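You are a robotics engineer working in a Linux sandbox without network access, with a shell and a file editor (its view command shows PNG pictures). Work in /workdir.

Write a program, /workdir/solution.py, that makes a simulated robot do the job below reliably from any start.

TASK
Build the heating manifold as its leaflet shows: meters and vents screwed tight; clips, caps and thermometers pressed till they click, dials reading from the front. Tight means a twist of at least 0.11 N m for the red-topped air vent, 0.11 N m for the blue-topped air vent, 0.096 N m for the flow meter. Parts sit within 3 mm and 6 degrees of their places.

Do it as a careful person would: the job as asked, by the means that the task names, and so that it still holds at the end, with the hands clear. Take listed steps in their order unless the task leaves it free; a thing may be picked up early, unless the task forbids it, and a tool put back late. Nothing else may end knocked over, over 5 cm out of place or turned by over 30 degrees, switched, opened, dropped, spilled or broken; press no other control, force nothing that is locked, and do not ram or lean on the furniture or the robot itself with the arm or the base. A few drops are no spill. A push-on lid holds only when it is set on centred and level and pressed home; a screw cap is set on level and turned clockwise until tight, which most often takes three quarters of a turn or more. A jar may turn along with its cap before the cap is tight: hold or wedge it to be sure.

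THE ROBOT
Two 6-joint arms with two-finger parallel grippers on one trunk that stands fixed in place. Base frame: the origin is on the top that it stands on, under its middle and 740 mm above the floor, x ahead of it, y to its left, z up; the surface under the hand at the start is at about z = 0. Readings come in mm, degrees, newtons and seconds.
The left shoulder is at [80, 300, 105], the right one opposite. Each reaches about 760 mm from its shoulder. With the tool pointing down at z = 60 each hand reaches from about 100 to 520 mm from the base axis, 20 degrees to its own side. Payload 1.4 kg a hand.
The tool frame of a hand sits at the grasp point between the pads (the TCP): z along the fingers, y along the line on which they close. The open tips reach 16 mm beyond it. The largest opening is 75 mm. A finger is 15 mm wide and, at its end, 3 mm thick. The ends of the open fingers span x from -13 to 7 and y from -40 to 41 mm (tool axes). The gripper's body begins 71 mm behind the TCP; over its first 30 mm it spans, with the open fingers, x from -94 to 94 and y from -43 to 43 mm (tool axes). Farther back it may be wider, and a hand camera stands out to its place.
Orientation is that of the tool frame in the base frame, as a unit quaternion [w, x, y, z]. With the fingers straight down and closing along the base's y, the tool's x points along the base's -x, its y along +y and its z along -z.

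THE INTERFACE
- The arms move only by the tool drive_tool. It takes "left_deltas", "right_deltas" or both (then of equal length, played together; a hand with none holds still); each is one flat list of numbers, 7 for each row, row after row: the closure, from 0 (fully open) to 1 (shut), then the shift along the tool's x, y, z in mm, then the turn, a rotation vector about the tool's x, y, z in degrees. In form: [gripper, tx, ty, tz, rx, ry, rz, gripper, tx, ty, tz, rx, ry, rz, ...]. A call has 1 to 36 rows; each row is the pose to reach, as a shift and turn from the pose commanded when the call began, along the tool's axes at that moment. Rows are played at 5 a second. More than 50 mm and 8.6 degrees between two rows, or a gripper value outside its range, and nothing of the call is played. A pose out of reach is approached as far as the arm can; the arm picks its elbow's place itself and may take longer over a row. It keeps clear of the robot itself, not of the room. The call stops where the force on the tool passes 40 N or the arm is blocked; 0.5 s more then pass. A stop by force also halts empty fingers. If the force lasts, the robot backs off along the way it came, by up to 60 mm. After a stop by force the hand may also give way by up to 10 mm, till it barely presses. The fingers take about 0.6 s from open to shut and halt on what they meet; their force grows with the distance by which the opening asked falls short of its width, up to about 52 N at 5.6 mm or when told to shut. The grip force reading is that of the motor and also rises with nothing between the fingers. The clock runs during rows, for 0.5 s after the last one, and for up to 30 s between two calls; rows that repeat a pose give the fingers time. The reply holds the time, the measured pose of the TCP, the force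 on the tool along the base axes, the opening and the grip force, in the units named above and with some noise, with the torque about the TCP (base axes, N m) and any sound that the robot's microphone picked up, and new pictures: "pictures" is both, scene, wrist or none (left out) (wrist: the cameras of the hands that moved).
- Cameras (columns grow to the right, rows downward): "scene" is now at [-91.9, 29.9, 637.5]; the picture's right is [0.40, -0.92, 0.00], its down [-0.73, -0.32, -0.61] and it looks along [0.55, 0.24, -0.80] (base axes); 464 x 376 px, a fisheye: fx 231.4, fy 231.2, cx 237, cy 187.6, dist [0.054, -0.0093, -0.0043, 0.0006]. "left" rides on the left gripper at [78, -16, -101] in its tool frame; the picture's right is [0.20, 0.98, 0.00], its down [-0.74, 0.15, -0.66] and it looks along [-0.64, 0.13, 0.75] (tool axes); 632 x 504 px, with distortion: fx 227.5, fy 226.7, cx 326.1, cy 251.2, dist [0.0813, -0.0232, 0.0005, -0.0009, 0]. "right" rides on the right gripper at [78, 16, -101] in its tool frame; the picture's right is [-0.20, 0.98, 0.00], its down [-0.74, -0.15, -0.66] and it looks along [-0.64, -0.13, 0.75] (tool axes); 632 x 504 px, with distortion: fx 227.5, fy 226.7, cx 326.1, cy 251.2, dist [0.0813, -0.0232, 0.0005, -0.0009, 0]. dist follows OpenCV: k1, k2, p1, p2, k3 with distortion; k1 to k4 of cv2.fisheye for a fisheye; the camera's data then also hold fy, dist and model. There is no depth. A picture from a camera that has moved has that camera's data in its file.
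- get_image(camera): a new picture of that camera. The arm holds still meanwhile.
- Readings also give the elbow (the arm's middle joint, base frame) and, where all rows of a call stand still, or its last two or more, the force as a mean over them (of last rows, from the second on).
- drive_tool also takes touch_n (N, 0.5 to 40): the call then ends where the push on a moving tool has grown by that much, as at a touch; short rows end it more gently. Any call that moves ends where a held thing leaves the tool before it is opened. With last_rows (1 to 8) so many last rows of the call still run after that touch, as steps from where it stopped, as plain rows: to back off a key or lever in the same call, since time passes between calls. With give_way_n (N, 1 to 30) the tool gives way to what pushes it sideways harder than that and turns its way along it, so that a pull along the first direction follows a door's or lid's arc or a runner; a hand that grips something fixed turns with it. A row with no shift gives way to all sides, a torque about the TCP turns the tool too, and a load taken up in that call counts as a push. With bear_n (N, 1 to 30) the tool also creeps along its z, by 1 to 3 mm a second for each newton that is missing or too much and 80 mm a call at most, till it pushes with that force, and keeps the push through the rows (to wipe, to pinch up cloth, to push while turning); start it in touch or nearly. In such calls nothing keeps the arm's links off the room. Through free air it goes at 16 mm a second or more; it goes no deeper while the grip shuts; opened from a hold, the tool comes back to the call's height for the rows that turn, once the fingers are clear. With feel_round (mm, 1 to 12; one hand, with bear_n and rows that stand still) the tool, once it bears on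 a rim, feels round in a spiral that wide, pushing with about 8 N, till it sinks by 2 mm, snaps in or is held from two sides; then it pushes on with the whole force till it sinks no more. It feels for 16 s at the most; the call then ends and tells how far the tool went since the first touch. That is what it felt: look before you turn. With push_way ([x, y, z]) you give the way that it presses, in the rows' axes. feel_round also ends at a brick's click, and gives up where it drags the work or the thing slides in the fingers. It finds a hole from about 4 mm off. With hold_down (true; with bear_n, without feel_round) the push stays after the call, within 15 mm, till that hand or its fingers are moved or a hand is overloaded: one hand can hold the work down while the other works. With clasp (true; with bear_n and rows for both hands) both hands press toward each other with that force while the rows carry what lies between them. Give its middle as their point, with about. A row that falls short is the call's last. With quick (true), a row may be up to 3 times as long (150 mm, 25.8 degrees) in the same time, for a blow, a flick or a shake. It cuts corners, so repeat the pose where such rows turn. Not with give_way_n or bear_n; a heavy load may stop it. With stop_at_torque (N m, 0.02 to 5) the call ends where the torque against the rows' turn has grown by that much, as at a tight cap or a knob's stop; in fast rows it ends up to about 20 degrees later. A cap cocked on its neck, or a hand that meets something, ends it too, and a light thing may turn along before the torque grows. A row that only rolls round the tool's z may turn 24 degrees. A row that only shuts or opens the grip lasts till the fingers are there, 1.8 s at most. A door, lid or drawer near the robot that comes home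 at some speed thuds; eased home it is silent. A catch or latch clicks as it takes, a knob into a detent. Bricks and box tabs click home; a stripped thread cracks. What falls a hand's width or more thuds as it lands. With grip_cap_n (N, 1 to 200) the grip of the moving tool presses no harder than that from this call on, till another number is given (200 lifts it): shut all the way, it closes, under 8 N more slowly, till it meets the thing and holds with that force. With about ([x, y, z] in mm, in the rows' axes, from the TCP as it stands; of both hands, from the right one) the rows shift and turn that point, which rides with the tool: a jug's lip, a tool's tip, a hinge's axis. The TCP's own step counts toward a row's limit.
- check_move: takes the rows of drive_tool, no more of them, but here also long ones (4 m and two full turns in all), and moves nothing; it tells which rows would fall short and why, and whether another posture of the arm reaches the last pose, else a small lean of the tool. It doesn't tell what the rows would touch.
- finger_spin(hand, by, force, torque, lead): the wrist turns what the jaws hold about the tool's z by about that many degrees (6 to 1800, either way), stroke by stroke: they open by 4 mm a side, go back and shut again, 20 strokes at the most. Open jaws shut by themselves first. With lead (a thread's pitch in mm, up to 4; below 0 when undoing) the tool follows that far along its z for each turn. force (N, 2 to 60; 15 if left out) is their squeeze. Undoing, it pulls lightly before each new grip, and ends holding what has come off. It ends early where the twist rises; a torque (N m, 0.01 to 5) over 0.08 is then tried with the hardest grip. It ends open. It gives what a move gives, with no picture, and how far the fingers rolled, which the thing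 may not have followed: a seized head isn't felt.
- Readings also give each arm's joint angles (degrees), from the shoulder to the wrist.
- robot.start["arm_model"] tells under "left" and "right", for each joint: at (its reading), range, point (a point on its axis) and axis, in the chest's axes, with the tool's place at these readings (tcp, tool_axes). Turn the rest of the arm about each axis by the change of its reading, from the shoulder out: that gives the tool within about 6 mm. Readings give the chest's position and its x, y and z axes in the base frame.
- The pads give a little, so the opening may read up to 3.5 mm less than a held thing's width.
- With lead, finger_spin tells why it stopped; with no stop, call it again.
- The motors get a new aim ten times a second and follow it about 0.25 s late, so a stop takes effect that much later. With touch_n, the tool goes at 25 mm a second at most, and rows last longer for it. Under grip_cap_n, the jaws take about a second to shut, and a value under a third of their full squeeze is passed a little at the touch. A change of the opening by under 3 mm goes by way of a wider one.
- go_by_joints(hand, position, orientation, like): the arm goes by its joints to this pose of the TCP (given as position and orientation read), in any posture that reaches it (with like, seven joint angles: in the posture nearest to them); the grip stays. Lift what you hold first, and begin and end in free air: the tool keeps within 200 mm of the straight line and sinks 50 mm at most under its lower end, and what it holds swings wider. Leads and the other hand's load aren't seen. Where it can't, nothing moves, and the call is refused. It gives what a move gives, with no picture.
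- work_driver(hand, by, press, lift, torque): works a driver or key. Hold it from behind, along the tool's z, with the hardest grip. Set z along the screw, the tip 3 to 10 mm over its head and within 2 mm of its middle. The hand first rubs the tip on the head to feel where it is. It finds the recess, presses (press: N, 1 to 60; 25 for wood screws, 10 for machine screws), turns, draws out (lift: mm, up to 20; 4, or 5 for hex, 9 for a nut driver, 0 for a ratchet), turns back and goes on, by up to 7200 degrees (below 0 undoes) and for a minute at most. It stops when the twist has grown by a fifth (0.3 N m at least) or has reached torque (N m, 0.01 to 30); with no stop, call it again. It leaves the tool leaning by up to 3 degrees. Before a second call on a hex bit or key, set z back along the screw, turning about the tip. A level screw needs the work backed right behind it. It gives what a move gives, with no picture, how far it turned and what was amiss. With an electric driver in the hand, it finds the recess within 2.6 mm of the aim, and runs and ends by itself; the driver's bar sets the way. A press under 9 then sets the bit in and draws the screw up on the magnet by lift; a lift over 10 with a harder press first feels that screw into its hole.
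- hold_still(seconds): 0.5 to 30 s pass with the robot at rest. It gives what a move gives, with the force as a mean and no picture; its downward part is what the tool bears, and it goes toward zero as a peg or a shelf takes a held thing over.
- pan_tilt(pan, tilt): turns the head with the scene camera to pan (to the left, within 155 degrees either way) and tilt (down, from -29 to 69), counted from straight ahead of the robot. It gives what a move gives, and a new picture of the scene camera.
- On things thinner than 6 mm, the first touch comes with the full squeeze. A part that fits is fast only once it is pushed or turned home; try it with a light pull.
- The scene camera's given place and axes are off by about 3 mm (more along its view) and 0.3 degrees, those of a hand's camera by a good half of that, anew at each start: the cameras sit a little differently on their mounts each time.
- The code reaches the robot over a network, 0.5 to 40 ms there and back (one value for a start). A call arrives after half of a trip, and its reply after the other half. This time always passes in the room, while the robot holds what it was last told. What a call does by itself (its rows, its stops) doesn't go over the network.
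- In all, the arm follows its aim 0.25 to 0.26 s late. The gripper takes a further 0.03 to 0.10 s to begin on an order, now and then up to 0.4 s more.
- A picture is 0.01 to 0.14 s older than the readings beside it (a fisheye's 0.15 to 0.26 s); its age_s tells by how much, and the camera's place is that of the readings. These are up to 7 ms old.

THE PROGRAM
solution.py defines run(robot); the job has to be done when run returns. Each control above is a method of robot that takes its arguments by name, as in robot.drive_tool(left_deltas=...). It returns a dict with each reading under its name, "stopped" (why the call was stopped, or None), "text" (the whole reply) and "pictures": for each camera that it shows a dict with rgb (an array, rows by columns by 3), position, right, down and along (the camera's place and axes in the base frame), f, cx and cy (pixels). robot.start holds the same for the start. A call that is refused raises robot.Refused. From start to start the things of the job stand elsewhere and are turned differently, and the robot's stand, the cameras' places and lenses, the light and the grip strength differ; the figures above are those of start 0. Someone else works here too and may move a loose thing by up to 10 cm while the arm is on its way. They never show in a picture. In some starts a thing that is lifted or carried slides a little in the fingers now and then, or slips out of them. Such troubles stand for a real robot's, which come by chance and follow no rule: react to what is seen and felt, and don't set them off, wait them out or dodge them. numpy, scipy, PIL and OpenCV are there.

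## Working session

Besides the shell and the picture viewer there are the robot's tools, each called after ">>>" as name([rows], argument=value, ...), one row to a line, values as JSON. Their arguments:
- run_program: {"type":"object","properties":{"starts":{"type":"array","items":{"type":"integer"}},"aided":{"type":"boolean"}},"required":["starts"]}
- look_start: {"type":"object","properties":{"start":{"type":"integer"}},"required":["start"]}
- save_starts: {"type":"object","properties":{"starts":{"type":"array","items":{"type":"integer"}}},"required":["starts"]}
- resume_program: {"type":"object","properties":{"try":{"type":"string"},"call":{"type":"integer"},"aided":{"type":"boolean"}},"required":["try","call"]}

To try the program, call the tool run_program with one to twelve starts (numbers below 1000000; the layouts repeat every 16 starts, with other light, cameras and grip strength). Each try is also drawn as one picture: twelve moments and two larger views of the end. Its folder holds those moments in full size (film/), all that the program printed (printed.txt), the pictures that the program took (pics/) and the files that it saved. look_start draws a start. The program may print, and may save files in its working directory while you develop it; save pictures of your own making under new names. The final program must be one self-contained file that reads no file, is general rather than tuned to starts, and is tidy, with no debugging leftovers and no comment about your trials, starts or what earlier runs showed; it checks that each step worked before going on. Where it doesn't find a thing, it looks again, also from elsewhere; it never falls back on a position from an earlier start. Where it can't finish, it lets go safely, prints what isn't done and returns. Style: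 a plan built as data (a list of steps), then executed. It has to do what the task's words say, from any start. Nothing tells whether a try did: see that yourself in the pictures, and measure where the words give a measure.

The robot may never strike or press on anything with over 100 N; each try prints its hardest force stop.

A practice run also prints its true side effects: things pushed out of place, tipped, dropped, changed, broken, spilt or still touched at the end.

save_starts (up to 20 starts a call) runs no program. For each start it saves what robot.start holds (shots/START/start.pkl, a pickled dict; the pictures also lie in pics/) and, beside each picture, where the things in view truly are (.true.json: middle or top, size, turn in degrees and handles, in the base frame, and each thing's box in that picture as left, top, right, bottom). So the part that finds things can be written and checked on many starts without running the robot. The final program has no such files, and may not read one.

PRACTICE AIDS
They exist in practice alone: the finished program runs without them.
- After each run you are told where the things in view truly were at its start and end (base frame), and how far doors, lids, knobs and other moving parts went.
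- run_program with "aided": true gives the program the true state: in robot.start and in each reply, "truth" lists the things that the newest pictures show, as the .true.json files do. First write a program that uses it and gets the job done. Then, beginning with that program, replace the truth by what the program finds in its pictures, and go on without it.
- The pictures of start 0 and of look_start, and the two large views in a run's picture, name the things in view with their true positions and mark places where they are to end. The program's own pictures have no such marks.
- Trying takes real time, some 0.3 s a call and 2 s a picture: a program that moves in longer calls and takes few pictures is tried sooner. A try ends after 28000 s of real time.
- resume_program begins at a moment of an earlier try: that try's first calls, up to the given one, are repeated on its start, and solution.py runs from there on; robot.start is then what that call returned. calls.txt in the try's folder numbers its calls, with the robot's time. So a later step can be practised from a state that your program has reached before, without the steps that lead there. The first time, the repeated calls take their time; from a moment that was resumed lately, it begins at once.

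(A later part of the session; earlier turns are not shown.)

View /workdir/tmp/sc0.png

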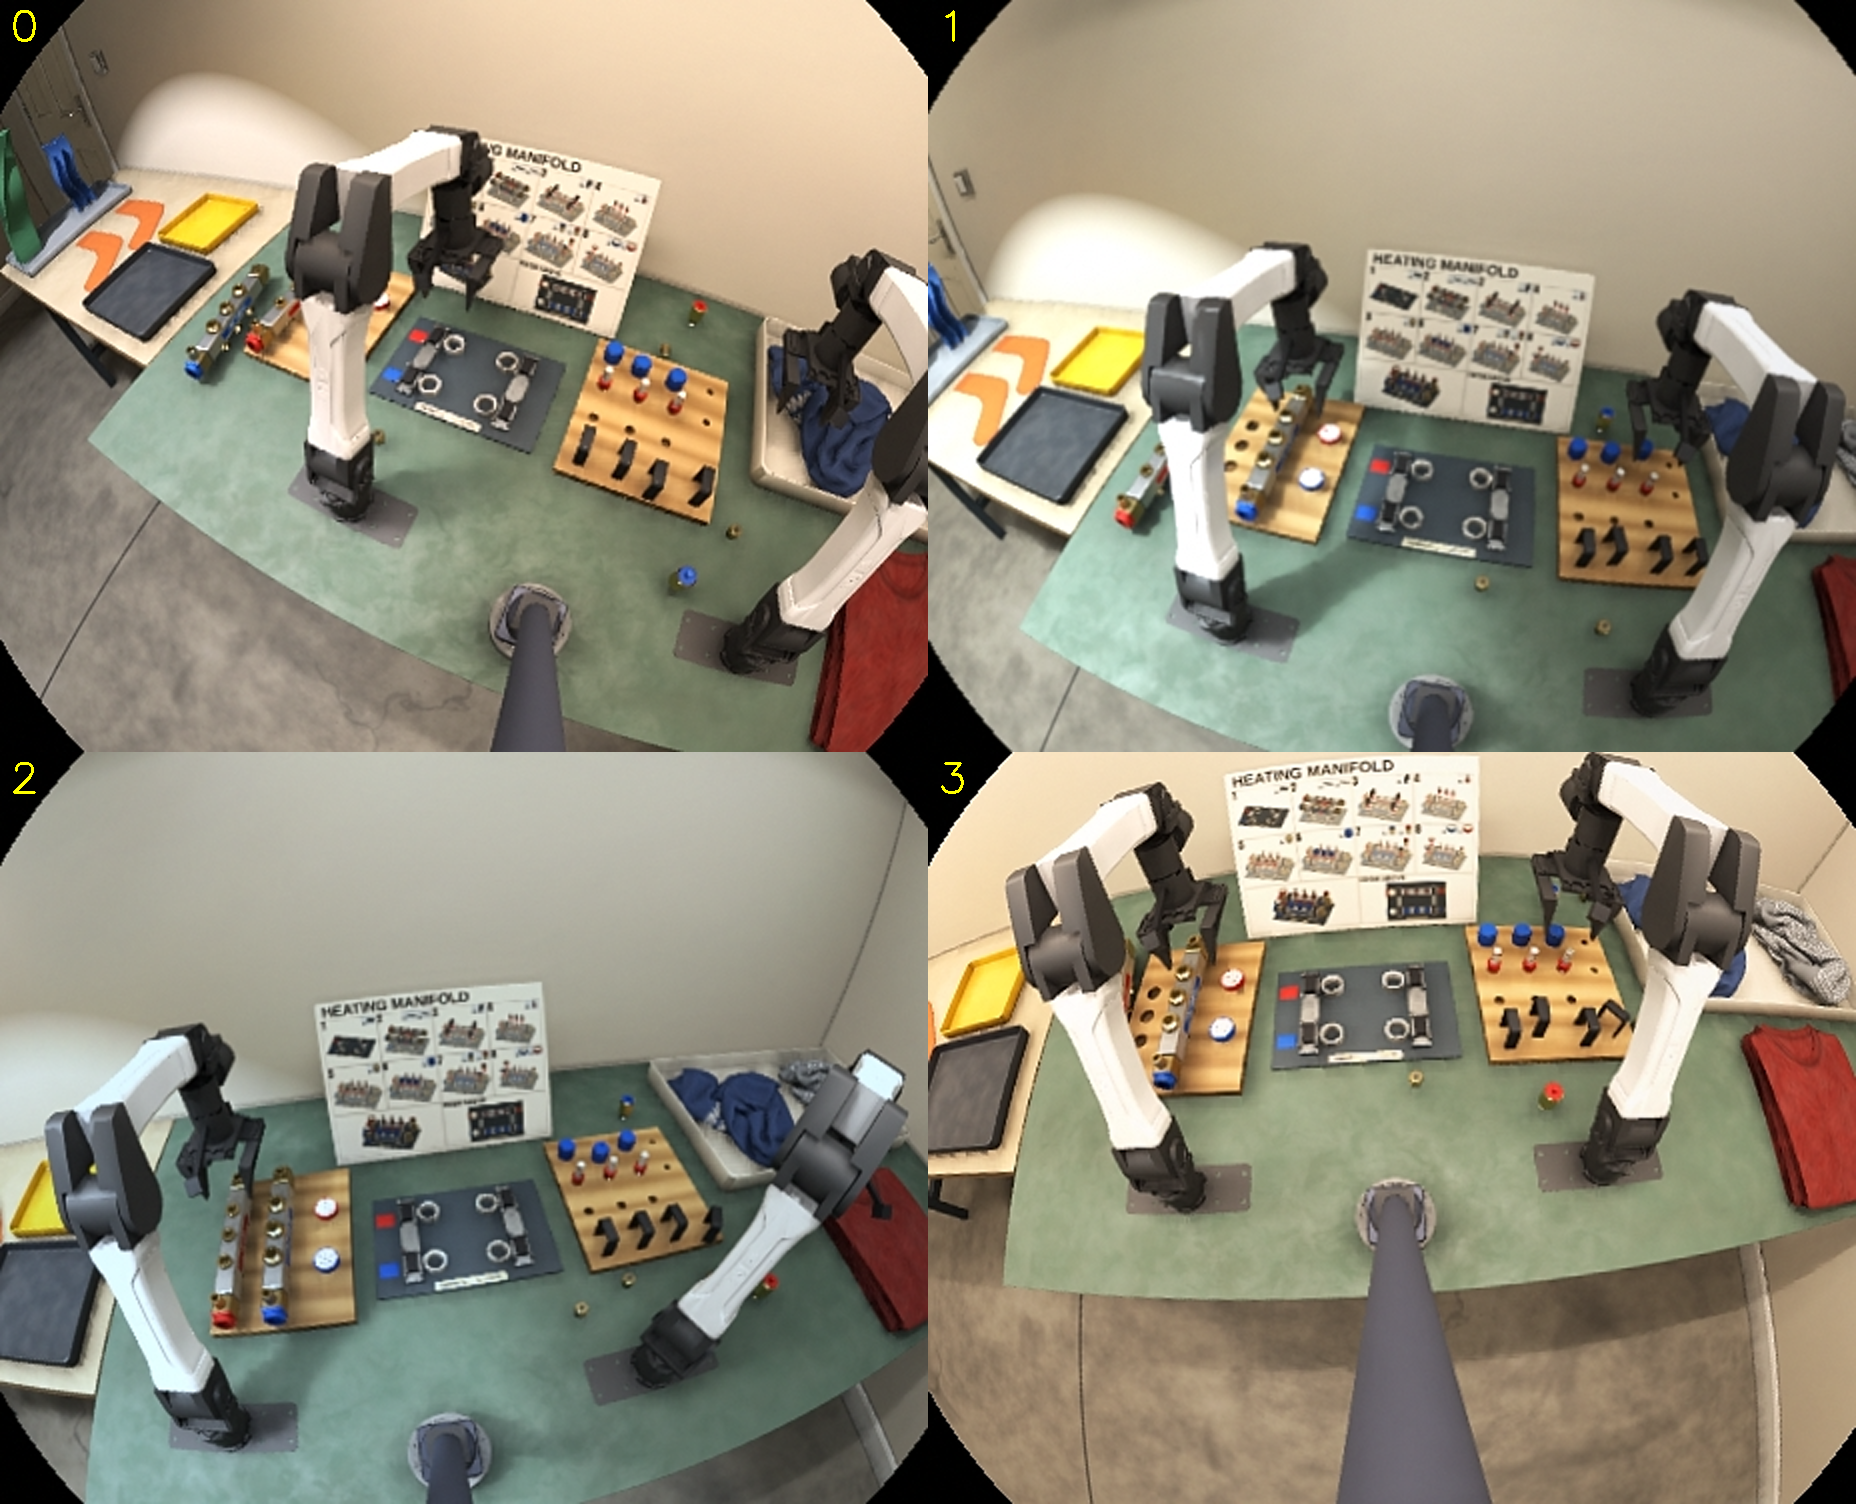

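View /workdir/tmp/sc1.png

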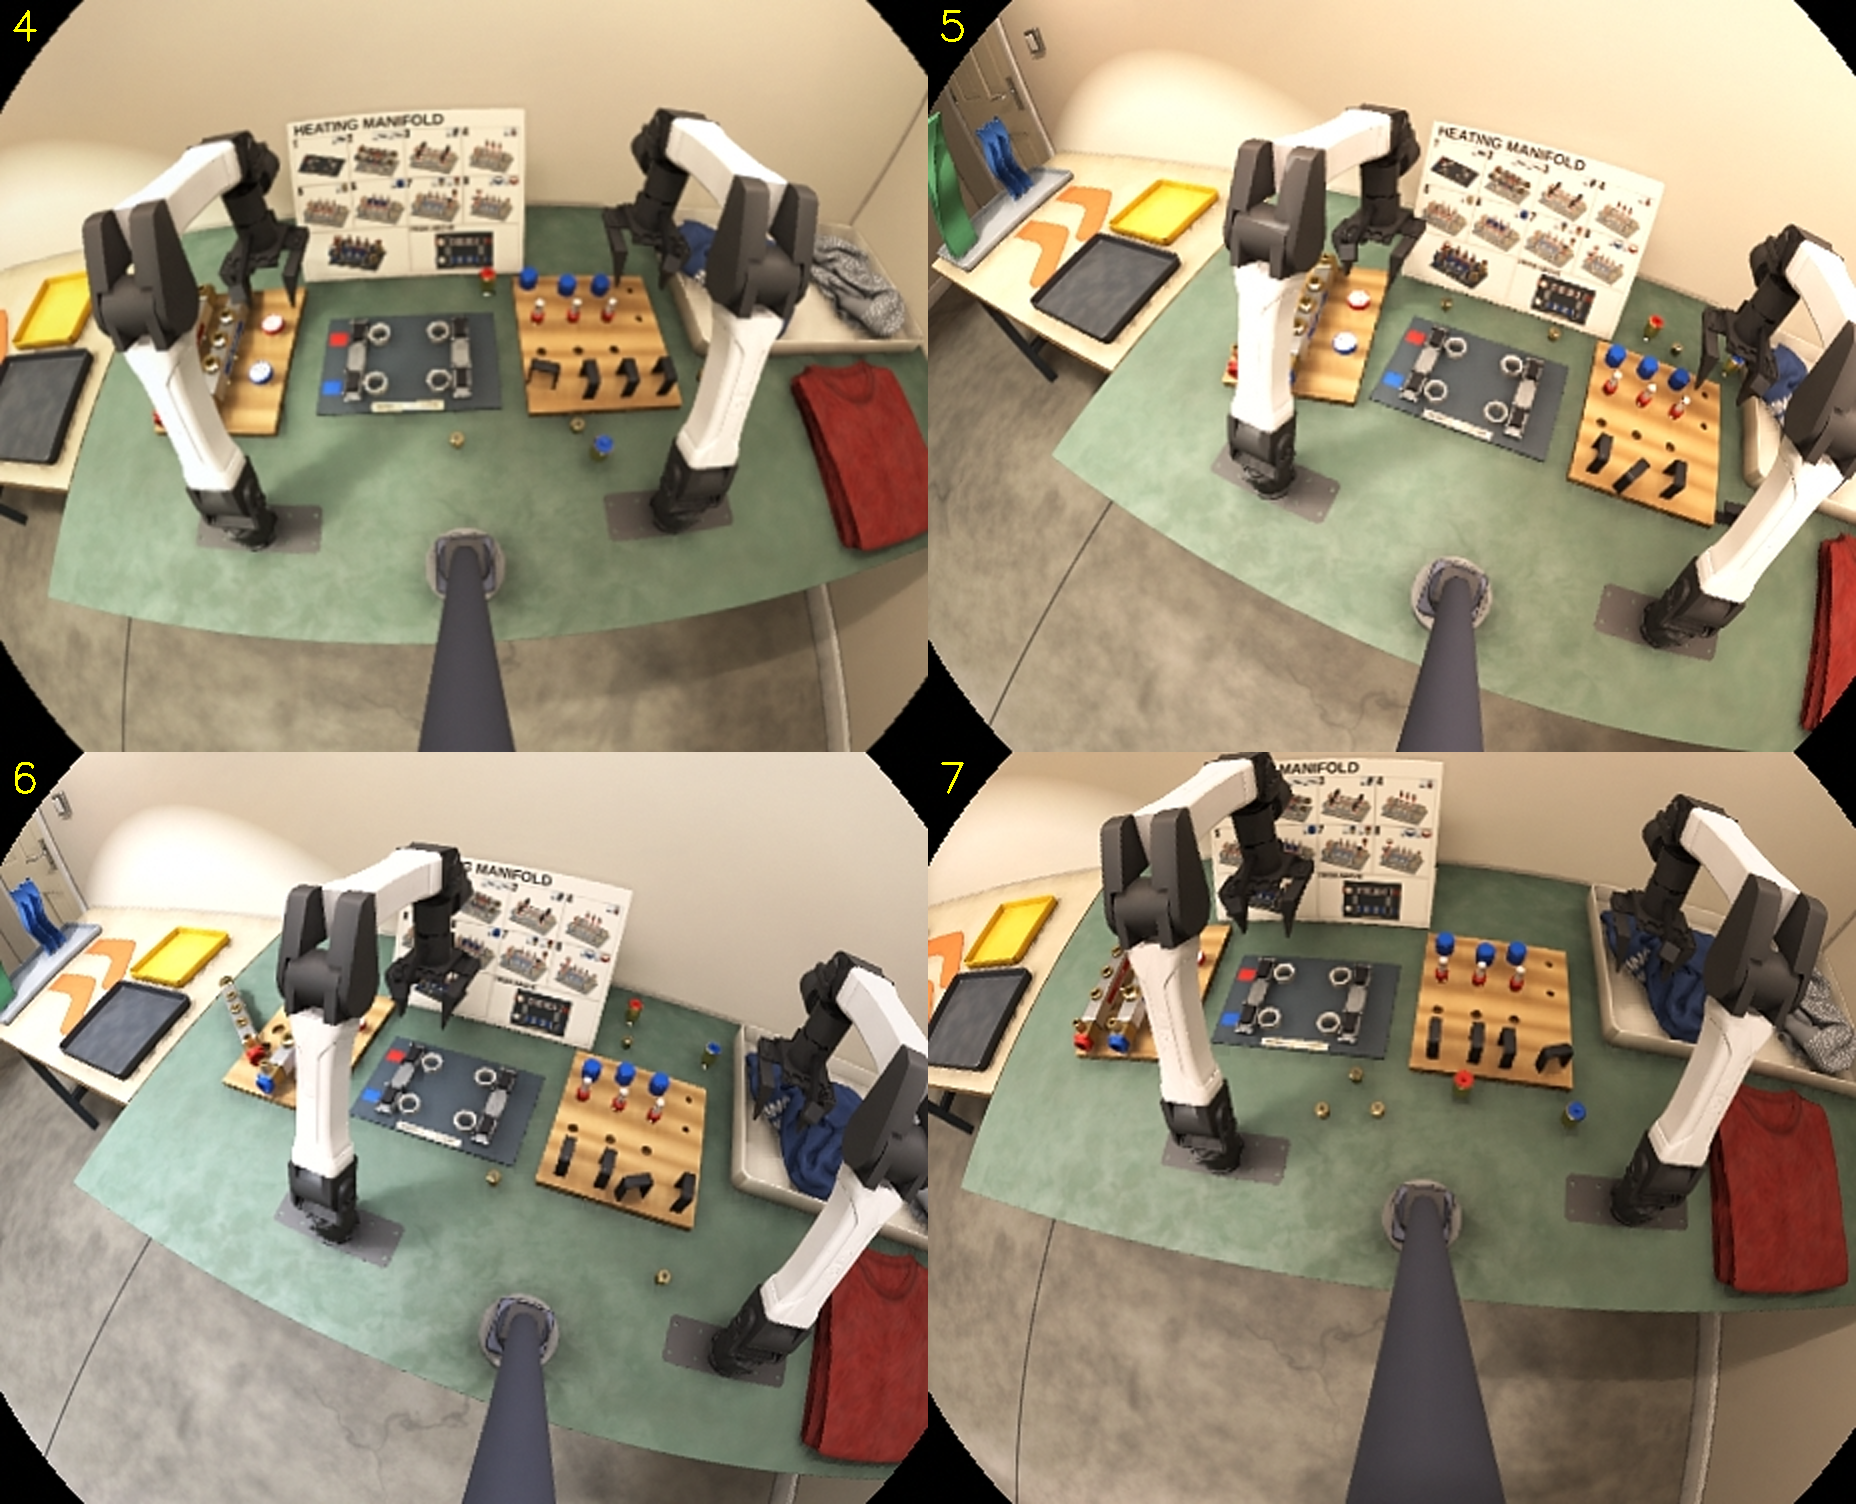

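View /workdir/tmp/sc2.png

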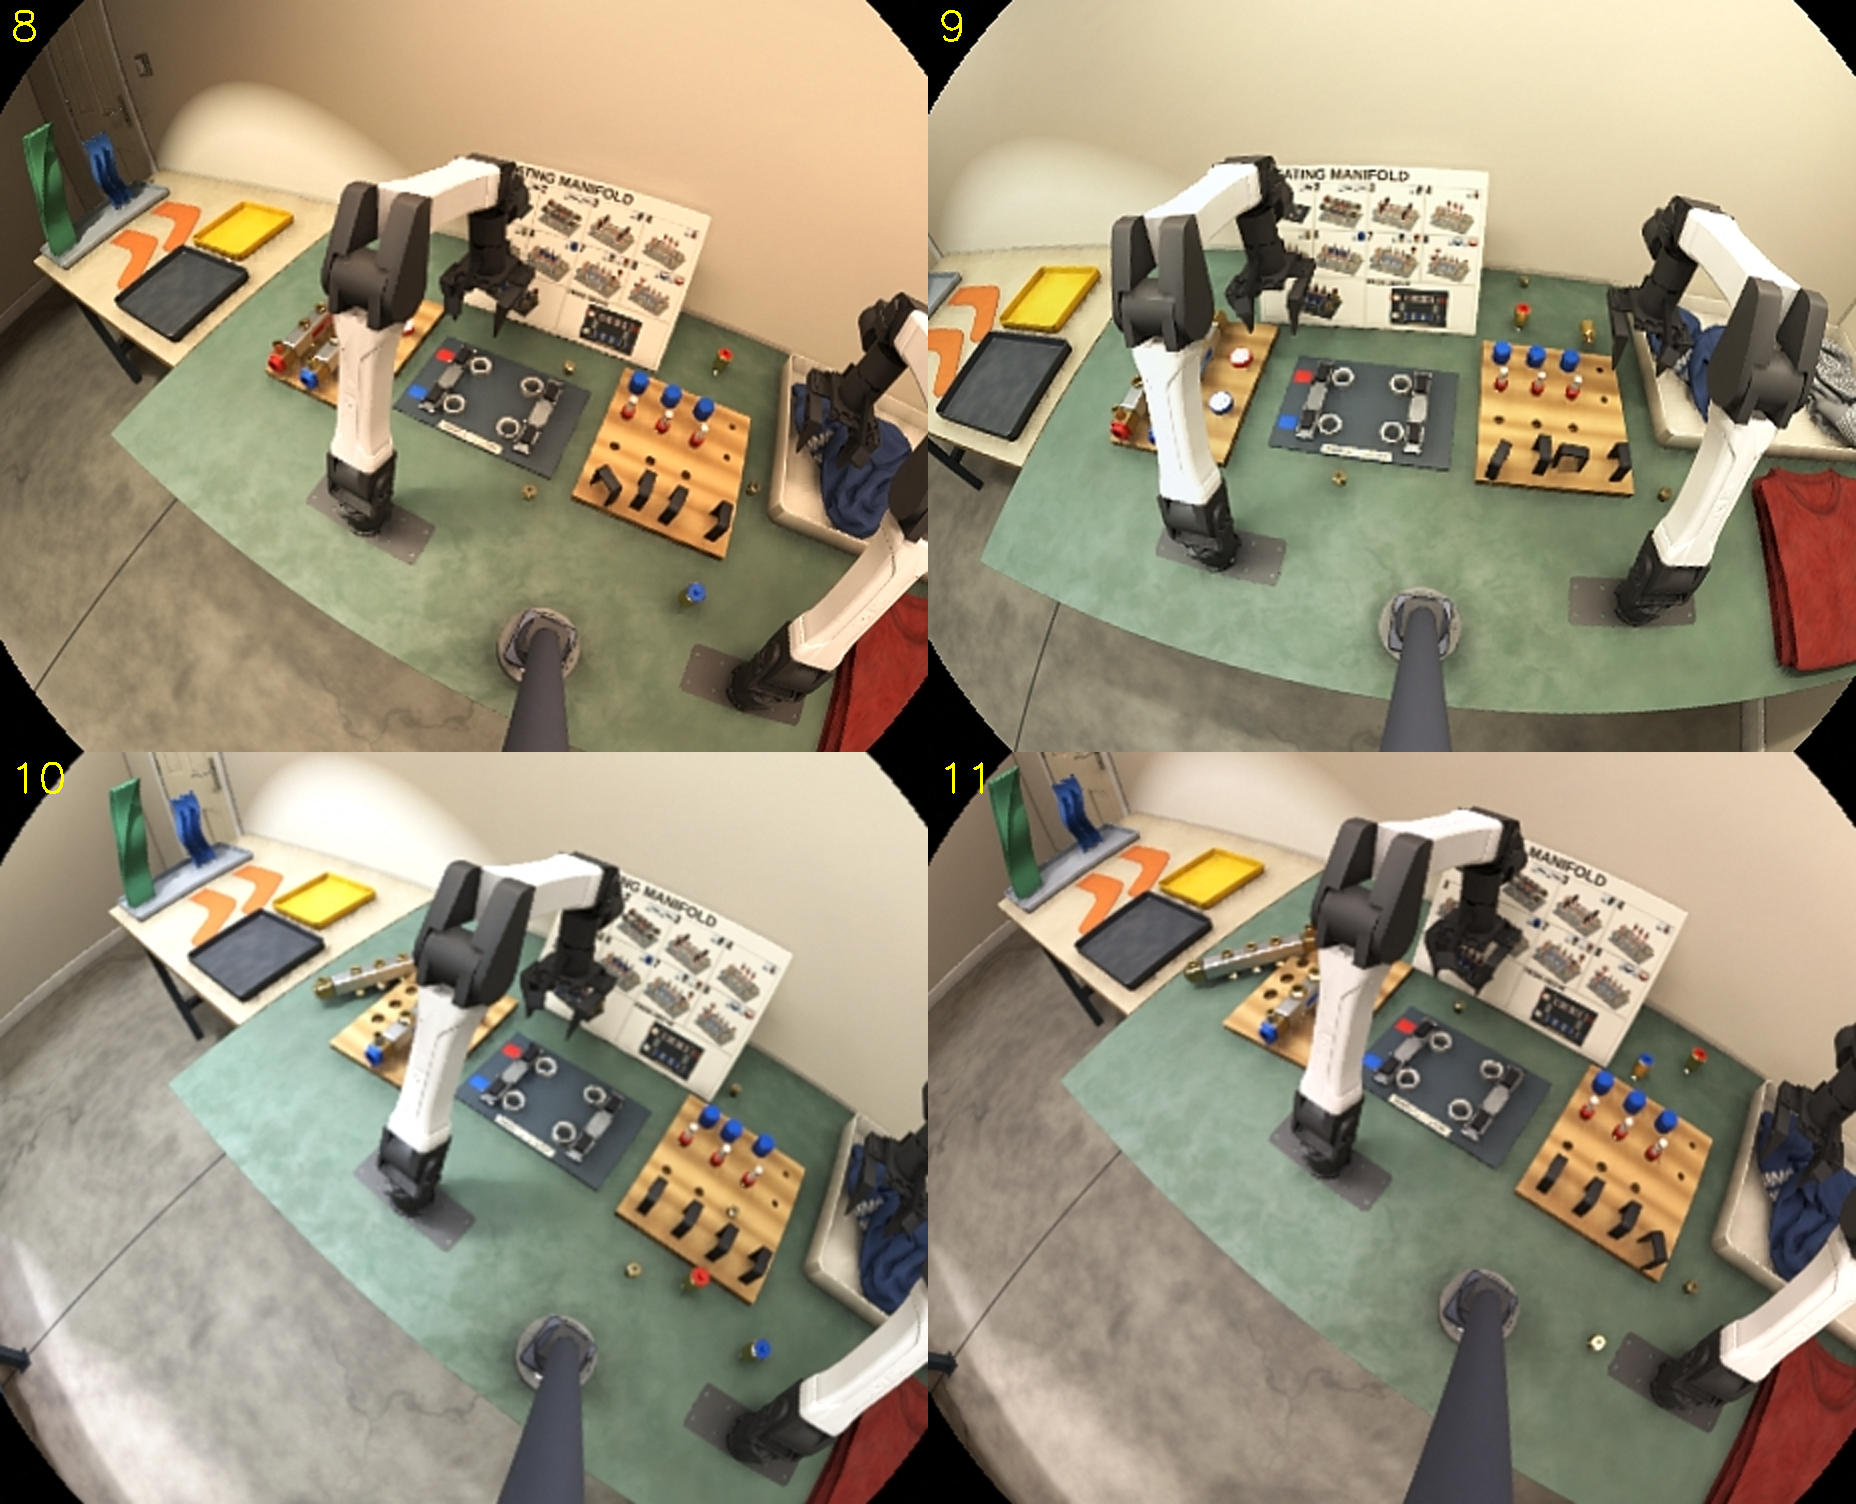

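View /workdir/tmp/sc3.png

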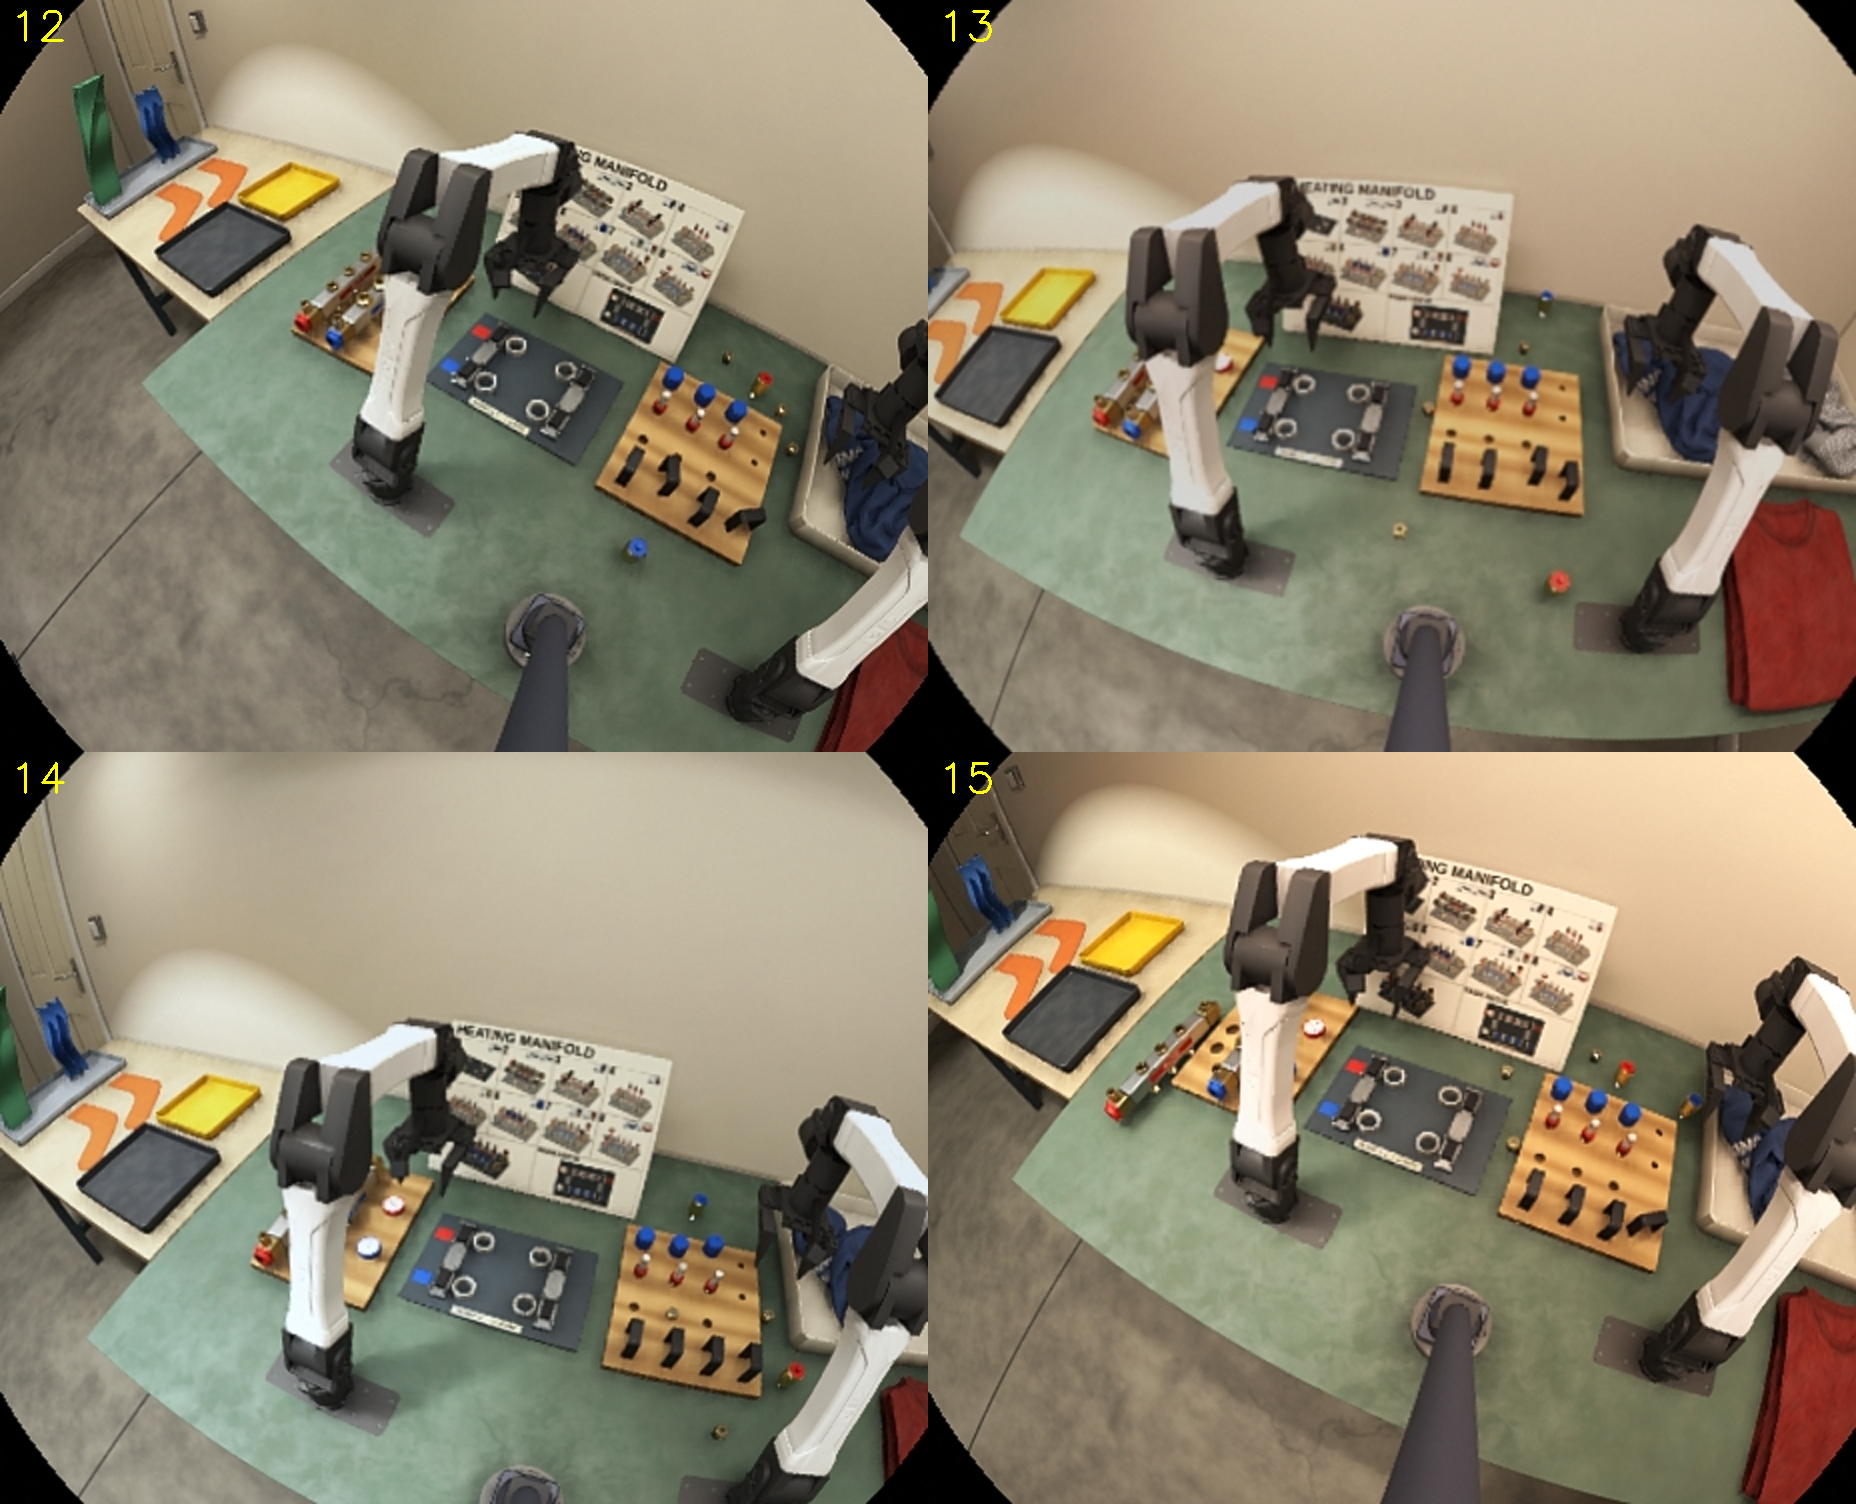

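```bash
cd /workdir && cat > dev/geo.py <<'E'
import numpy as np, cv2
from scipy.spatial.transform import Rotation as Rot
def pose(R=np.eye(3), p=(0,0,0)):
    T=np.eye(4); T[:3,:3]=R; T[:3,3]=p; return T
def inv(T):
    return pose(T[:3,:3].T, -T[:3,:3].T@T[:3,3])
def rot(v):
    return Rot.from_rotvec(np.radians(np.asarray(v,float))).as_matrix()
def rotvec(R):
    return np.degrees(Rot.from_matrix(R).as_rotvec())
def read_pose(r,h):
    w,x,y,z=r[h+'_orientation']
    return pose(Rot.from_quat([x,y,z,w]).as_matrix(), r[h+'_position'])
DOWN=np.diag([-1.,1,-1])
class Kin:
    def __init__(s,start,h):
        m=start['arm_model'][h]
        idx=[0,1,3,4,5,6]
        s.at=np.array(m['at'])[idx]; s.rng=np.array(m['range'])[idx]
        c=np.array(start['chest position'])
        s.pt=np.array(m['point'])[idx]+c
        s.ax=np.array(m['axis'])[idx]; s.ax/=np.linalg.norm(s.ax,axis=1)[:,None]
        s.T0=pose(Rot.from_matrix(np.array(m['tool_axes']).T).as_matrix(),np.array(m['tcp'])+c)
    def fk(s,q,jac=False):
        T=np.eye(4); P=[];A=[]
        for i in range(6):
            P.append(T[:3,:3]@s.pt[i]+T[:3,3]);A.append(T[:3,:3]@s.ax[i])
            R=cv2.Rodrigues(s.ax[i]*np.radians(q[i]-s.at[i]))[0]
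            T=T@pose(R,s.pt[i]-R@s.pt[i])
        T=T@s.T0
        if not jac: return T
        A=np.array(A);P=np.array(P)
        return T,np.vstack([np.cross(A,T[:3,3]-P).T*np.pi/180,A.T]),P
    def ik(s,T,q0=None):
        q=np.array(s.at if q0 is None else q0,float)
        for it in range(60):
            F,J,_=s.fk(q,True)
            e=np.r_[T[:3,3]-F[:3,3],rotvec(T[:3,:3]@F[:3,:3].T)]
            if np.abs(e).max()<0.02: return q,True
            W=np.array([1,1,1,3,3,3.])
            Jw=J*W[:,None]
            d=np.linalg.solve(Jw.T@Jw+0.01*np.eye(6),Jw.T@(e*W))
            d*=min(1,25/np.abs(d).max())
            q=np.clip(q+d,s.rng[:,0],s.rng[:,1])
        return q,False
def rays(pic,uv):
    uv=np.asarray(uv,float).reshape(-1,1,2)
    K=np.array([[pic['f'],0,pic['cx']],[0,pic['fy'],pic['cy']],[0,0,1]])
    if pic['model']=='fisheye': n=cv2.fisheye.undistortPoints(uv,K,np.array(pic['dist']))
    else: n=cv2.undistortPointsIter(uv,K,np.array(pic['dist'],float),None,None,(3,30,1e-6))
    n=n.reshape(-1,2)
    return np.c_[n,np.ones(len(n))]
def cam_pose(pic):
    return pose(Rot.from_matrix(np.array([pic['right'],pic['down'],pic['along']]).T).as_matrix(),pic['position'])
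def on_plane(pic,uv,z,C=None):
    C=cam_pose(pic) if C is None else C
    d=rays(pic,uv)@C[:3,:3].T
    return C[:3,3]+d*((z-C[2,3])/d[:,2])[:,None]
def project(pic,P,C=None):
    C=cam_pose(pic) if C is None else C
    Q=(np.asarray(P,float).reshape(-1,3)-C[:3,3])@C[:3,:3]
    d=pic['dist']
    if pic['model']=='fisheye':
        r=np.hypot(Q[:,0],Q[:,1])+1e-9; t=np.arctan2(r,Q[:,2]); t2=t*t
        k=t*(1+t2*(d[0]+t2*(d[1]+t2*(d[2]+t2*d[3]))))/r
        x,y=Q[:,0]*k,Q[:,1]*k
    else:
        z=np.maximum(Q[:,2],1e-3); a,b=Q[:,0]/z,Q[:,1]/z; r2=a*a+b*b; rc=np.minimum(r2,3.6)
        k=1+rc*(d[0]+rc*(d[1]+rc*d[4]))
        x=a*k+2*d[2]*a*b+d[3]*(r2+2*a*a); y=b*k+d[2]*(r2+2*b*b)+2*d[3]*a*b
    return np.c_[pic['f']*x+pic['cx'],pic['fy']*y+pic['cy']]
E
cat > dev/t1.py <<'E'
import sys; sys.path.insert(0,'dev')
from geo import *
import pickle
d=pickle.load(open('shots/4/start.pkl','rb'))
p=d['pictures']['scene']
print(on_plane(p,np.array([[306,281],[524,274]])/2,0))
print(on_plane(p,np.array([[330,318],[494,313],[500,408],[317,414]])/2,3))
k=Kin(d,'left')
print(k.fk(k.at),read_pose(d,'left'))
for z in (10,60,100,150,200,250):
    row=[]
    for r in range(100,700,40):
        best=None
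        for tilt in range(0,90,5):
            T=pose(rot([0,-tilt,0])@DOWN,[60+r,300,z])
            q,ok=k.ik(T)
            if ok: best=tilt;break
        row.append(best)
    print(z,list(zip(range(100,700,40),row)))
E
python3 dev/t1.py
```

```text
[[ 533.16513979  297.50922682    0.        ]
 [ 524.39353383 -125.10053956    0.        ]]
[[432.66261484 232.58462532   3.        ]
 [427.54787149 -61.01426816   3.        ]
 [239.2183335  -57.50078569   3.        ]
 [239.31226871 229.33998978   3.        ]]
[[-9.99140678e-01 -1.99890085e-03 -4.13993862e-02  3.92600000e+02]
 [-1.90156218e-03  9.99995335e-01 -2.39045553e-03  2.97000000e+02]
 [ 4.14039713e-02 -2.30967785e-03 -9.99139818e-01  1.10700000e+02]
 [ 0.00000000e+00  0.00000000e+00  0.00000000e+00  1.00000000e+00]] [[-9.99116391e-01 -2.04109579e-03 -4.19794031e-02  3.92800000e+02]
 [-1.95713299e-03  9.99996002e-01 -2.04109579e-03  2.97200000e+02]
 [ 4.19834014e-02 -1.95713299e-03 -9.99116391e-01  1.11000000e+02]
 [ 0.00000000e+00  0.00000000e+00  0.00000000e+00  1.00000000e+00]]
10 [(100, 0), (140, 0), (180, 0), (220, 0), (260, 0), (300, 0), (340, 0), (380, 0), (420, 0), (460, 0), (500, 10), (540, 20), (580, 30), (620, 35), (660, 45)]
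60 [(100, 0), (140, 0), (180, 0), (220, 0), (260, 0), (300, 0), (340, 0), (380, 0), (420, 0), (460, 5), (500, 15), (540, 25), (580, 30), (620, 40), (660, 50)]
100 [(100, 0), (140, 0), (180, 0), (220, 0), (260, 0), (300, 0), (340, 0), (380, 0), (420, 5), (460, 10), (500, 20), (540, 25), (580, 35), (620, 45), (660, 55)]
150 [(100, 5), (140, 0), (180, 0), (220, 0), (260, 0), (300, 0), (340, 0), (380, 5), (420, 10), (460, 15), (500, 25), (540, 35), (580, 40), (620, 50), (660, 60)]
200 [(100, 25), (140, 15), (180, 10), (220, 10), (260, 10), (300, 10), (340, 10), (380, 15), (420, 20), (460, 25), (500, 30), (540, 40), (580, 45), (620, 55), (660, 65)]
250 [(100, 40), (140, 30), (180, 25), (220, 20), (260, 20), (300, 20), (340, 20), (380, 25), (420, 30), (460, 35), (500, 40), (540, 45), (580, 55), (620, 60), (660, 70)]
```

```bash
cd /workdir && cat > dev/ex1.py <<'E'
import os, pickle, time
class Arm:
    def __init__(s,robot,h):
        s.r=robot;s.h=h;s.kin=Kin(robot.start,h);s.cmd=read_pose(robot.start,h);s.grip=0.;s.last=robot.start
    def go(s,T,step=40,**kw):
        D=inv(s.cmd)@T
        v=rotvec(D[:3,:3]);n=int(max(1,np.ceil(np.linalg.norm(D[:3,3])/step),np.ceil(np.linalg.norm(v)/8)))
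        rows=[]
        for i in list(range(1,n+1))+[n,n]: rows+=[s.grip,*(D[:3,3]*i/n),*(v*i/n)]
        r=s.r.drive_tool(**{s.h+'_deltas':[float(x) for x in rows]},**kw)
        s.cmd=T;s.last=r
        E=inv(T)@read_pose(r,s.h)
        print('go',s.h,T[:3,3].round(1),'err',(read_pose(r,s.h)[:3,3]-T[:3,3]).round(1),rotvec(E[:3,:3]).round(2),r['stopped'],r['time'])
        return r
def run(robot):
    print(os.getcwd(), os.path.exists('/workdir/dev/geo.py'), os.cpu_count(), [x for x in dir(robot)])
    L=Arm(robot,'left');R=Arm(robot,'right')
    log=[]
    t0=time.time()
    r=robot.go_by_joints(hand='left',position=[380,300,150],orientation=[0,0,1,0]);print(r['text']);L.cmd=pose(DOWN,[380,300,150])
    for y,x,z in [(230,480,170),(130,480,170),(30,480,170),(-50,480,170),(-50,450,90),(30,450,90),(130,450,90),(230,450,90)][0:8]:
        z+=0
        T=pose(rot([0,0,-11])@rot([0,-30,0])@DOWN,[x+10,y+15,z-10])
        print(L.kin.ik(T))
        if y<0: T=pose(rot([0,0,-25])@rot([0,-35,0])@DOWN,[x+10,y+30,z-10])
        r=L.go(T,pictures='wrist');log.append(r)
        print(time.time()-t0)
    print(r['text'])
    print({k:v for k,v in r.items() if k not in('pictures','text')})
    pickle.dump(log,open('log.pkl','wb'))
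E
cat dev/geo.py dev/ex1.py > solution.py
```

```text
(no output)
```

>>> run_program(starts=[4], aided=true)

```text
start 4: the program ran to its end; ended at 13 s after 9 calls; force stops 0; side effects: none; picture: runs/003_start4/film.png
truly, at the start (base frame, mm): red-ended manifold bar middle [356.0, 479.0, 42.0], turned -1.0 degrees; blue-ended manifold bar middle [355.0, 399.0, 42.0], turned -1.0 degrees; valve insert middle [200.0, -175.0, 15.0], turned 146.0 degrees; valve insert middle [279.0, -414.0, 15.0], turned 89.0 degrees; bar clip middle [276.0, -129.0, 42.0], turned 164.0 degrees; bar clip middle [265.0, -199.0, 42.0], turned -90.0 degrees; bar clip middle [265.0, -261.0, 42.0], turned -90.0 degrees; bar clip middle [265.0, -323.0, 42.0], turned -90.0 degrees; flow meter middle [400.0, -137.0, 38.0], turned -90.0 degrees; flow meter middle [400.0, -199.0, 38.0], turned -90.0 degrees; flow meter middle [400.0, -261.0, 38.0], turned -90.0 degrees; valve cap middle [485.0, -131.0, 32.0], turned -94.0 degrees; valve cap middle [467.0, -199.0, 32.0], turned -90.0 degrees; valve cap middle [467.0, -261.0, 32.0], turned -90.0 degrees; red-topped air vent middle [483.0, -58.0, 30.0], turned 158.0 degrees; blue-topped air vent middle [153.0, -199.0, 30.0], turned 68.0 degrees
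truly, at the end (base frame, mm): red-ended manifold bar middle [356.0, 479.0, 42.0], turned -1.0 degrees; blue-ended manifold bar middle [355.0, 399.0, 42.0], turned -1.0 degrees; valve insert middle [200.0, -175.0, 15.0], turned 146.0 degrees; valve insert middle [279.0, -414.0, 15.0], turned 89.0 degrees; bar clip middle [276.0, -129.0, 42.0], turned 164.0 degrees; bar clip middle [265.0, -199.0, 42.0], turned -90.0 degrees; bar clip middle [265.0, -261.0, 42.0], turned -90.0 degrees; bar clip middle [265.0, -323.0, 42.0], turned -90.0 degrees; flow meter middle [400.0, -137.0, 38.0], turned -90.0 degrees; flow meter middle [400.0, -199.0, 38.0], turned -90.0 degrees; flow meter middle [400.0, -261.0, 38.0], turned -90.0 degrees; valve cap middle [485.0, -131.0, 32.0], turned -94.0 degrees; valve cap middle [467.0, -199.0, 32.0], turned -90.0 degrees; valve cap middle [467.0, -261.0, 32.0], turned -90.0 degrees; red-topped air vent middle [483.0, -58.0, 30.0], turned 158.0 degrees; blue-topped air vent middle [153.0, -199.0, 30.0], turned 68.0 degrees
, 89.9, 0.3], 'right_elbow': [201.4, -299.3, 340.2], "left joints allow a turn about the tool's z of": [120.0, -120.0], 'chest position': [-0.2, -0.1, 104.9], 'chest axes': [[1.0, 0.0, 0.0], [0.0, 1.0, 0.0], [0.0, 0.0, 1.0]], 'head pan, tilt': [-2.5, 58.0], 'truth': [{'name': 'red-ended manifold bar', 'centre': [356.0, 479.0, 42.0], 'size': [293.0, 34.0, 74.0], 'yaw': -1.0, 'tilt': 0, 'foot_top_z': [5.0, 79.0]}, {'name': 'blue-ended manifold bar', 'centre': [355.0, 399.0, 42.0], 'size': [293.0, 34.0, 74.0], 'yaw': -1.0, 'tilt': 0, 'foot_top_z': [5.0, 79.0]}, {'name': 'valve insert', 'centre': [200.0, -175.0, 15.0], 'size': [20.0, 20.0, 29.0], 'yaw': 146.0, 'tilt': 0, 'foot_top_z': [0.0, 29.0]}, {'name': 'valve insert',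 'centre': [279.0, -414.0, 15.0], 'size': [20.0, 20.0, 29.0], 'yaw': 89.0, 'tilt': 0, 'foot_top_z': [0.0, 29.0]}, {'name': 'bar clip', 'centre': [276.0, -129.0, 42.0], 'size': [18.0, 45.0, 50.0], 'yaw': 164.0, 'tilt': 0, 'foot_top_z': [17.0, 67.0]}, {'name': 'bar clip', 'centre': [265.0, -199.0, 42.0], 'size': [18.0, 45.0, 50.0], 'yaw': -90.0, 'tilt': 0, 'foot_top_z': [17.0, 67.0]}, {'name': 'bar clip', 'centre': [265.0, -261.0, 42.0], 'size': [18.0, 45.0, 50.0], 'yaw': -90.0, 'tilt': 0, 'foot_top_z': [17.0, 67.0]}, {'name': 'bar clip', 'centre': [265.0, -323.0, 42.0], 'size': [18.0, 45.0, 50.0], 'yaw': -90.0, 'tilt': 0, 'foot_top_z': [17.0, 67.0]}, {'name': 'flow meter', 'centre': [400.0, -137.0, 38.0], 'size': [21.0, 21.0, 57.0], 'yaw': -90.0, 'tilt': 0, 'foot_top_z': [9.0, 66.0]}, {'name': 'flow meter', 'centre': [400.0, -199.0, 38.0], 'size': [21.0, 21.0, 57.0], 'yaw': -90.0, 'tilt': 0, 'foot_top_z': [9.0, 66.0]}, {'name': 'flow meter', 'centre': [400.0, -261.0, 38.0], 'size': [21.0, 21.0, 57.0], 'yaw': -90.0, 'tilt': 0, 'foot_top_z': [9.0, 66.0]}, {'name': 'valve cap', 'centre': [485.0, -131.0, 32.0], 'size': [33.0, 31.0, 30.0], 'yaw': -94.0, 'tilt': 0, 'foot_top_z': [17.0, 47.0]}, {'name': 'valve cap', 'centre': [467.0, -199.0, 32.0], 'size': [33.0, 31.0, 30.0], 'yaw': -90.0, 'tilt': 0, 'foot_top_z': [17.0, 47.0]}, {'name': 'valve cap', 'centre': [467.0, -261.0, 32.0], 'size': [33.0, 31.0, 30.0], 'yaw': -90.0, 'tilt': 0, 'foot_top_z': [17.0, 47.0]}, {'name': 'red-topped air vent', 'centre': [483.0, -58.0, 30.0], 'size': [28.0, 28.0, 59.0], 'yaw': 158.0, 'tilt': 0, 'foot_top_z': [0.0, 59.0]}, {'name': 'blue-topped air vent', 'centre': [153.0, -199.0, 30.0], 'size': [28.0, 28.0, 59.0], 'yaw': 68.0, 'tilt': 0, 'foot_top_z': [0.0, 59.0]}]}
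```

```bash
cd /workdir; ls -R runs/003_start4 | head -60; cut -c1-900 runs/003_start4/printed.txt | head -70; cat runs/003_start4/calls.txt | cut -c1-200
```

```text
runs/003_start4:
calls.txt
film
film.png
log.pkl
pics
printed.txt
solution.py

runs/003_start4/film:
00_0s.png
01_0s.png
02_6s.png
03_6s.png
04_6s.png
05_6s.png
06_11s.png
07_11s.png
08_11s.png
09_11s.png
10_13s.png
11_13s.png

runs/003_start4/pics:
000_left.json
000_left.png
000_right.json
000_right.png
000_scene.json
000_scene.png
002_left.json
002_left.png
003_left.json
003_left.png
004_left.json
004_left.png
006_left.json
006_left.png
007_left.json
007_left.png
008_left.json
008_left.png
009_left.json
009_left.png
011_left.json
011_left.png
/workdir/runs/003_start4 True 2 ['Refused', '__class__', '__delattr__', '__dict__', '__dir__', '__doc__', '__eq__', '__firstlineno__', '__format__', '__ge__', '__getattr__', '__getattribute__', '__getstate__', '__gt__', '__hash__', '__init__', '__init_subclass__', '__le__', '__lt__', '__module__', '__ne__', '__new__', '__reduce__', '__reduce_ex__', '__repr__', '__setattr__', '__sizeof__', '__static_attributes__', '__str__', '__subclasshook__', '__weakref__', '_answer', '_n', 'start']
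time: 0.8
left_position: [380.9, 299.6, 148.4]
left_orientation: [-0.003, -0.001, 1.0, 0.001]
left_wrist_force: [-1.6, -0.9, -2.8]
left_torque: [-0.04, -0.11, 0.03]
left_gripper_width: 74.9
left_grasp_force: 0.1
left_joint angles: [0.1, 21.4, 0.0, 73.8, 85.1, 90.1, 0.2]
left_elbow: [175.9, 301.3, 351.7]
right_position: [397.6, -296.7, 118.1]
right_orientation: [-0.017, -0.002, 1.0, 0.001]
right_wrist_force: [0.1, -0.1, -0.4]
right_torque: [0.0, -0.03, 0.0]
right_gripper_width: 75.0
right_grasp_force: 0.1
right_joint angles: [0.5, 26.6, 0.0, 73.6, 81.8, 89.9, 0.3]
right_elbow: [201.4, -299.3, 340.2]
chest position: [-0.2, -0.1, 104.9]
chest axes: [[1.0, 0.0, 0.0], [0.0, 1.0, 0.0], [0.0, 0.0, 1.0]]
head pan, tilt: [-2.5, 58.0]
(array([ 6.84995678, 18.07234144, 77.89307188, 54.09534599, 87.92675769,
       -3.59379217]), True)
go left [490. 245. 160.] err [ 0.4  2.9 -1.1] [-0.14  0.31 -0.27] None 2.5
3.7884163856506348
(array([20.76825937, 24.12206091, 69.48898511, 56.74668838, 94.86446685,
        8.48280642]), True)
go left [490. 145. 160.] err [-0.8 -1.8  0.9] [ 0.16 -0.17  0.13] None 4.0
6.173757076263428
(array([ 32.54945706,  38.19170625,  47.37254321,  66.19445057,
       100.58298983,  18.88212358]), True)
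go left [490.  45. 160.] err [-1.8  0.1  2.3] [ 0.17 -0.06  0.13] None 5.6
8.648706436157227
(array([ 40.21579876,  63.26165981,   2.        ,  87.4402563 ,
       104.11797533,  25.75191399]), False)
go left [490. -20. 160.] err [-0.6  0.9  3.3] [-0.03 -0.06 -0.41] None 7.0
11.48728609085083
(array([ 42.51468113,  42.49770339,  58.34597894,  52.94702659,
       105.15135643,  27.97032276]), True)
go left [460. -20.  80.] err [-0.3 -0.5 -3.1] [ 0.22  0.5  -0.02] None 8.5
13.778052568435669
(array([ 34.68586779,  28.83405494,  80.55815369,  42.7388049 ,
       101.5876964 ,  20.80380559]), True)
go left [460.  45.  80.] err [-0.5 -1.8 -1.2] [0.13 0.06 0.37] None 9.8
15.77459979057312
(array([22.35021783, 17.74202678, 96.51348709, 36.22994255, 95.64766965,
        9.86352527]), True)
go left [460. 145.  80.] err [-1.   0.4 -1.2] [-0.19  0.32 -0.02] None 11.3
18.22791576385498
(array([  7.42052063,  12.12204027, 103.74447401,  34.18021399,
        88.21162865,  -3.09915555]), True)
go left [460. 245.  80.] err [ 1.1 -0.4 -3. ] [-0.21  0.46 -0.15] None 12.9
21.084970951080322
time: 12.9
left_position: [461.1, 244.6, 77.0]
left_orientation: [0.254, 0.091, 0.963, -0.023]
left_wrist_force: [1.5, -0.5, 0.4]
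left_mean force: [4.13, -0.93, 0.45]
left_torque: [0.03, 0.01, 0.06]
left_gripper_width: 74.9
left_grasp_force: 0.1
left_joint angles: [7.6, 12.8, 0.0, 103.5, 34.3, 88.5, -2.9]
left_elbow: [137.0, 289.8, 362.0]
right_position: [397.5, -296.7, 118.1]
right_orientation: [-0.018, -0.002, 1.0, 0.001]
right_wrist_force: [0.1, 0.2, -0.7]
right_mean force: [-0.32, 0.31, -0.58]
right_torque: [-0.01, 0.05, 0.05]
right_gripper_width: 75.0
right_grasp_force: 0.1
1 0.8 s go_by_joints
2 2.5 s drive_tool
3 4.0 s drive_tool
4 5.6 s drive_tool
5 7.0 s drive_tool
6 8.5 s drive_tool
7 9.8 s drive_tool
8 11.3 s drive_tool
9 12.9 s drive_tool
```

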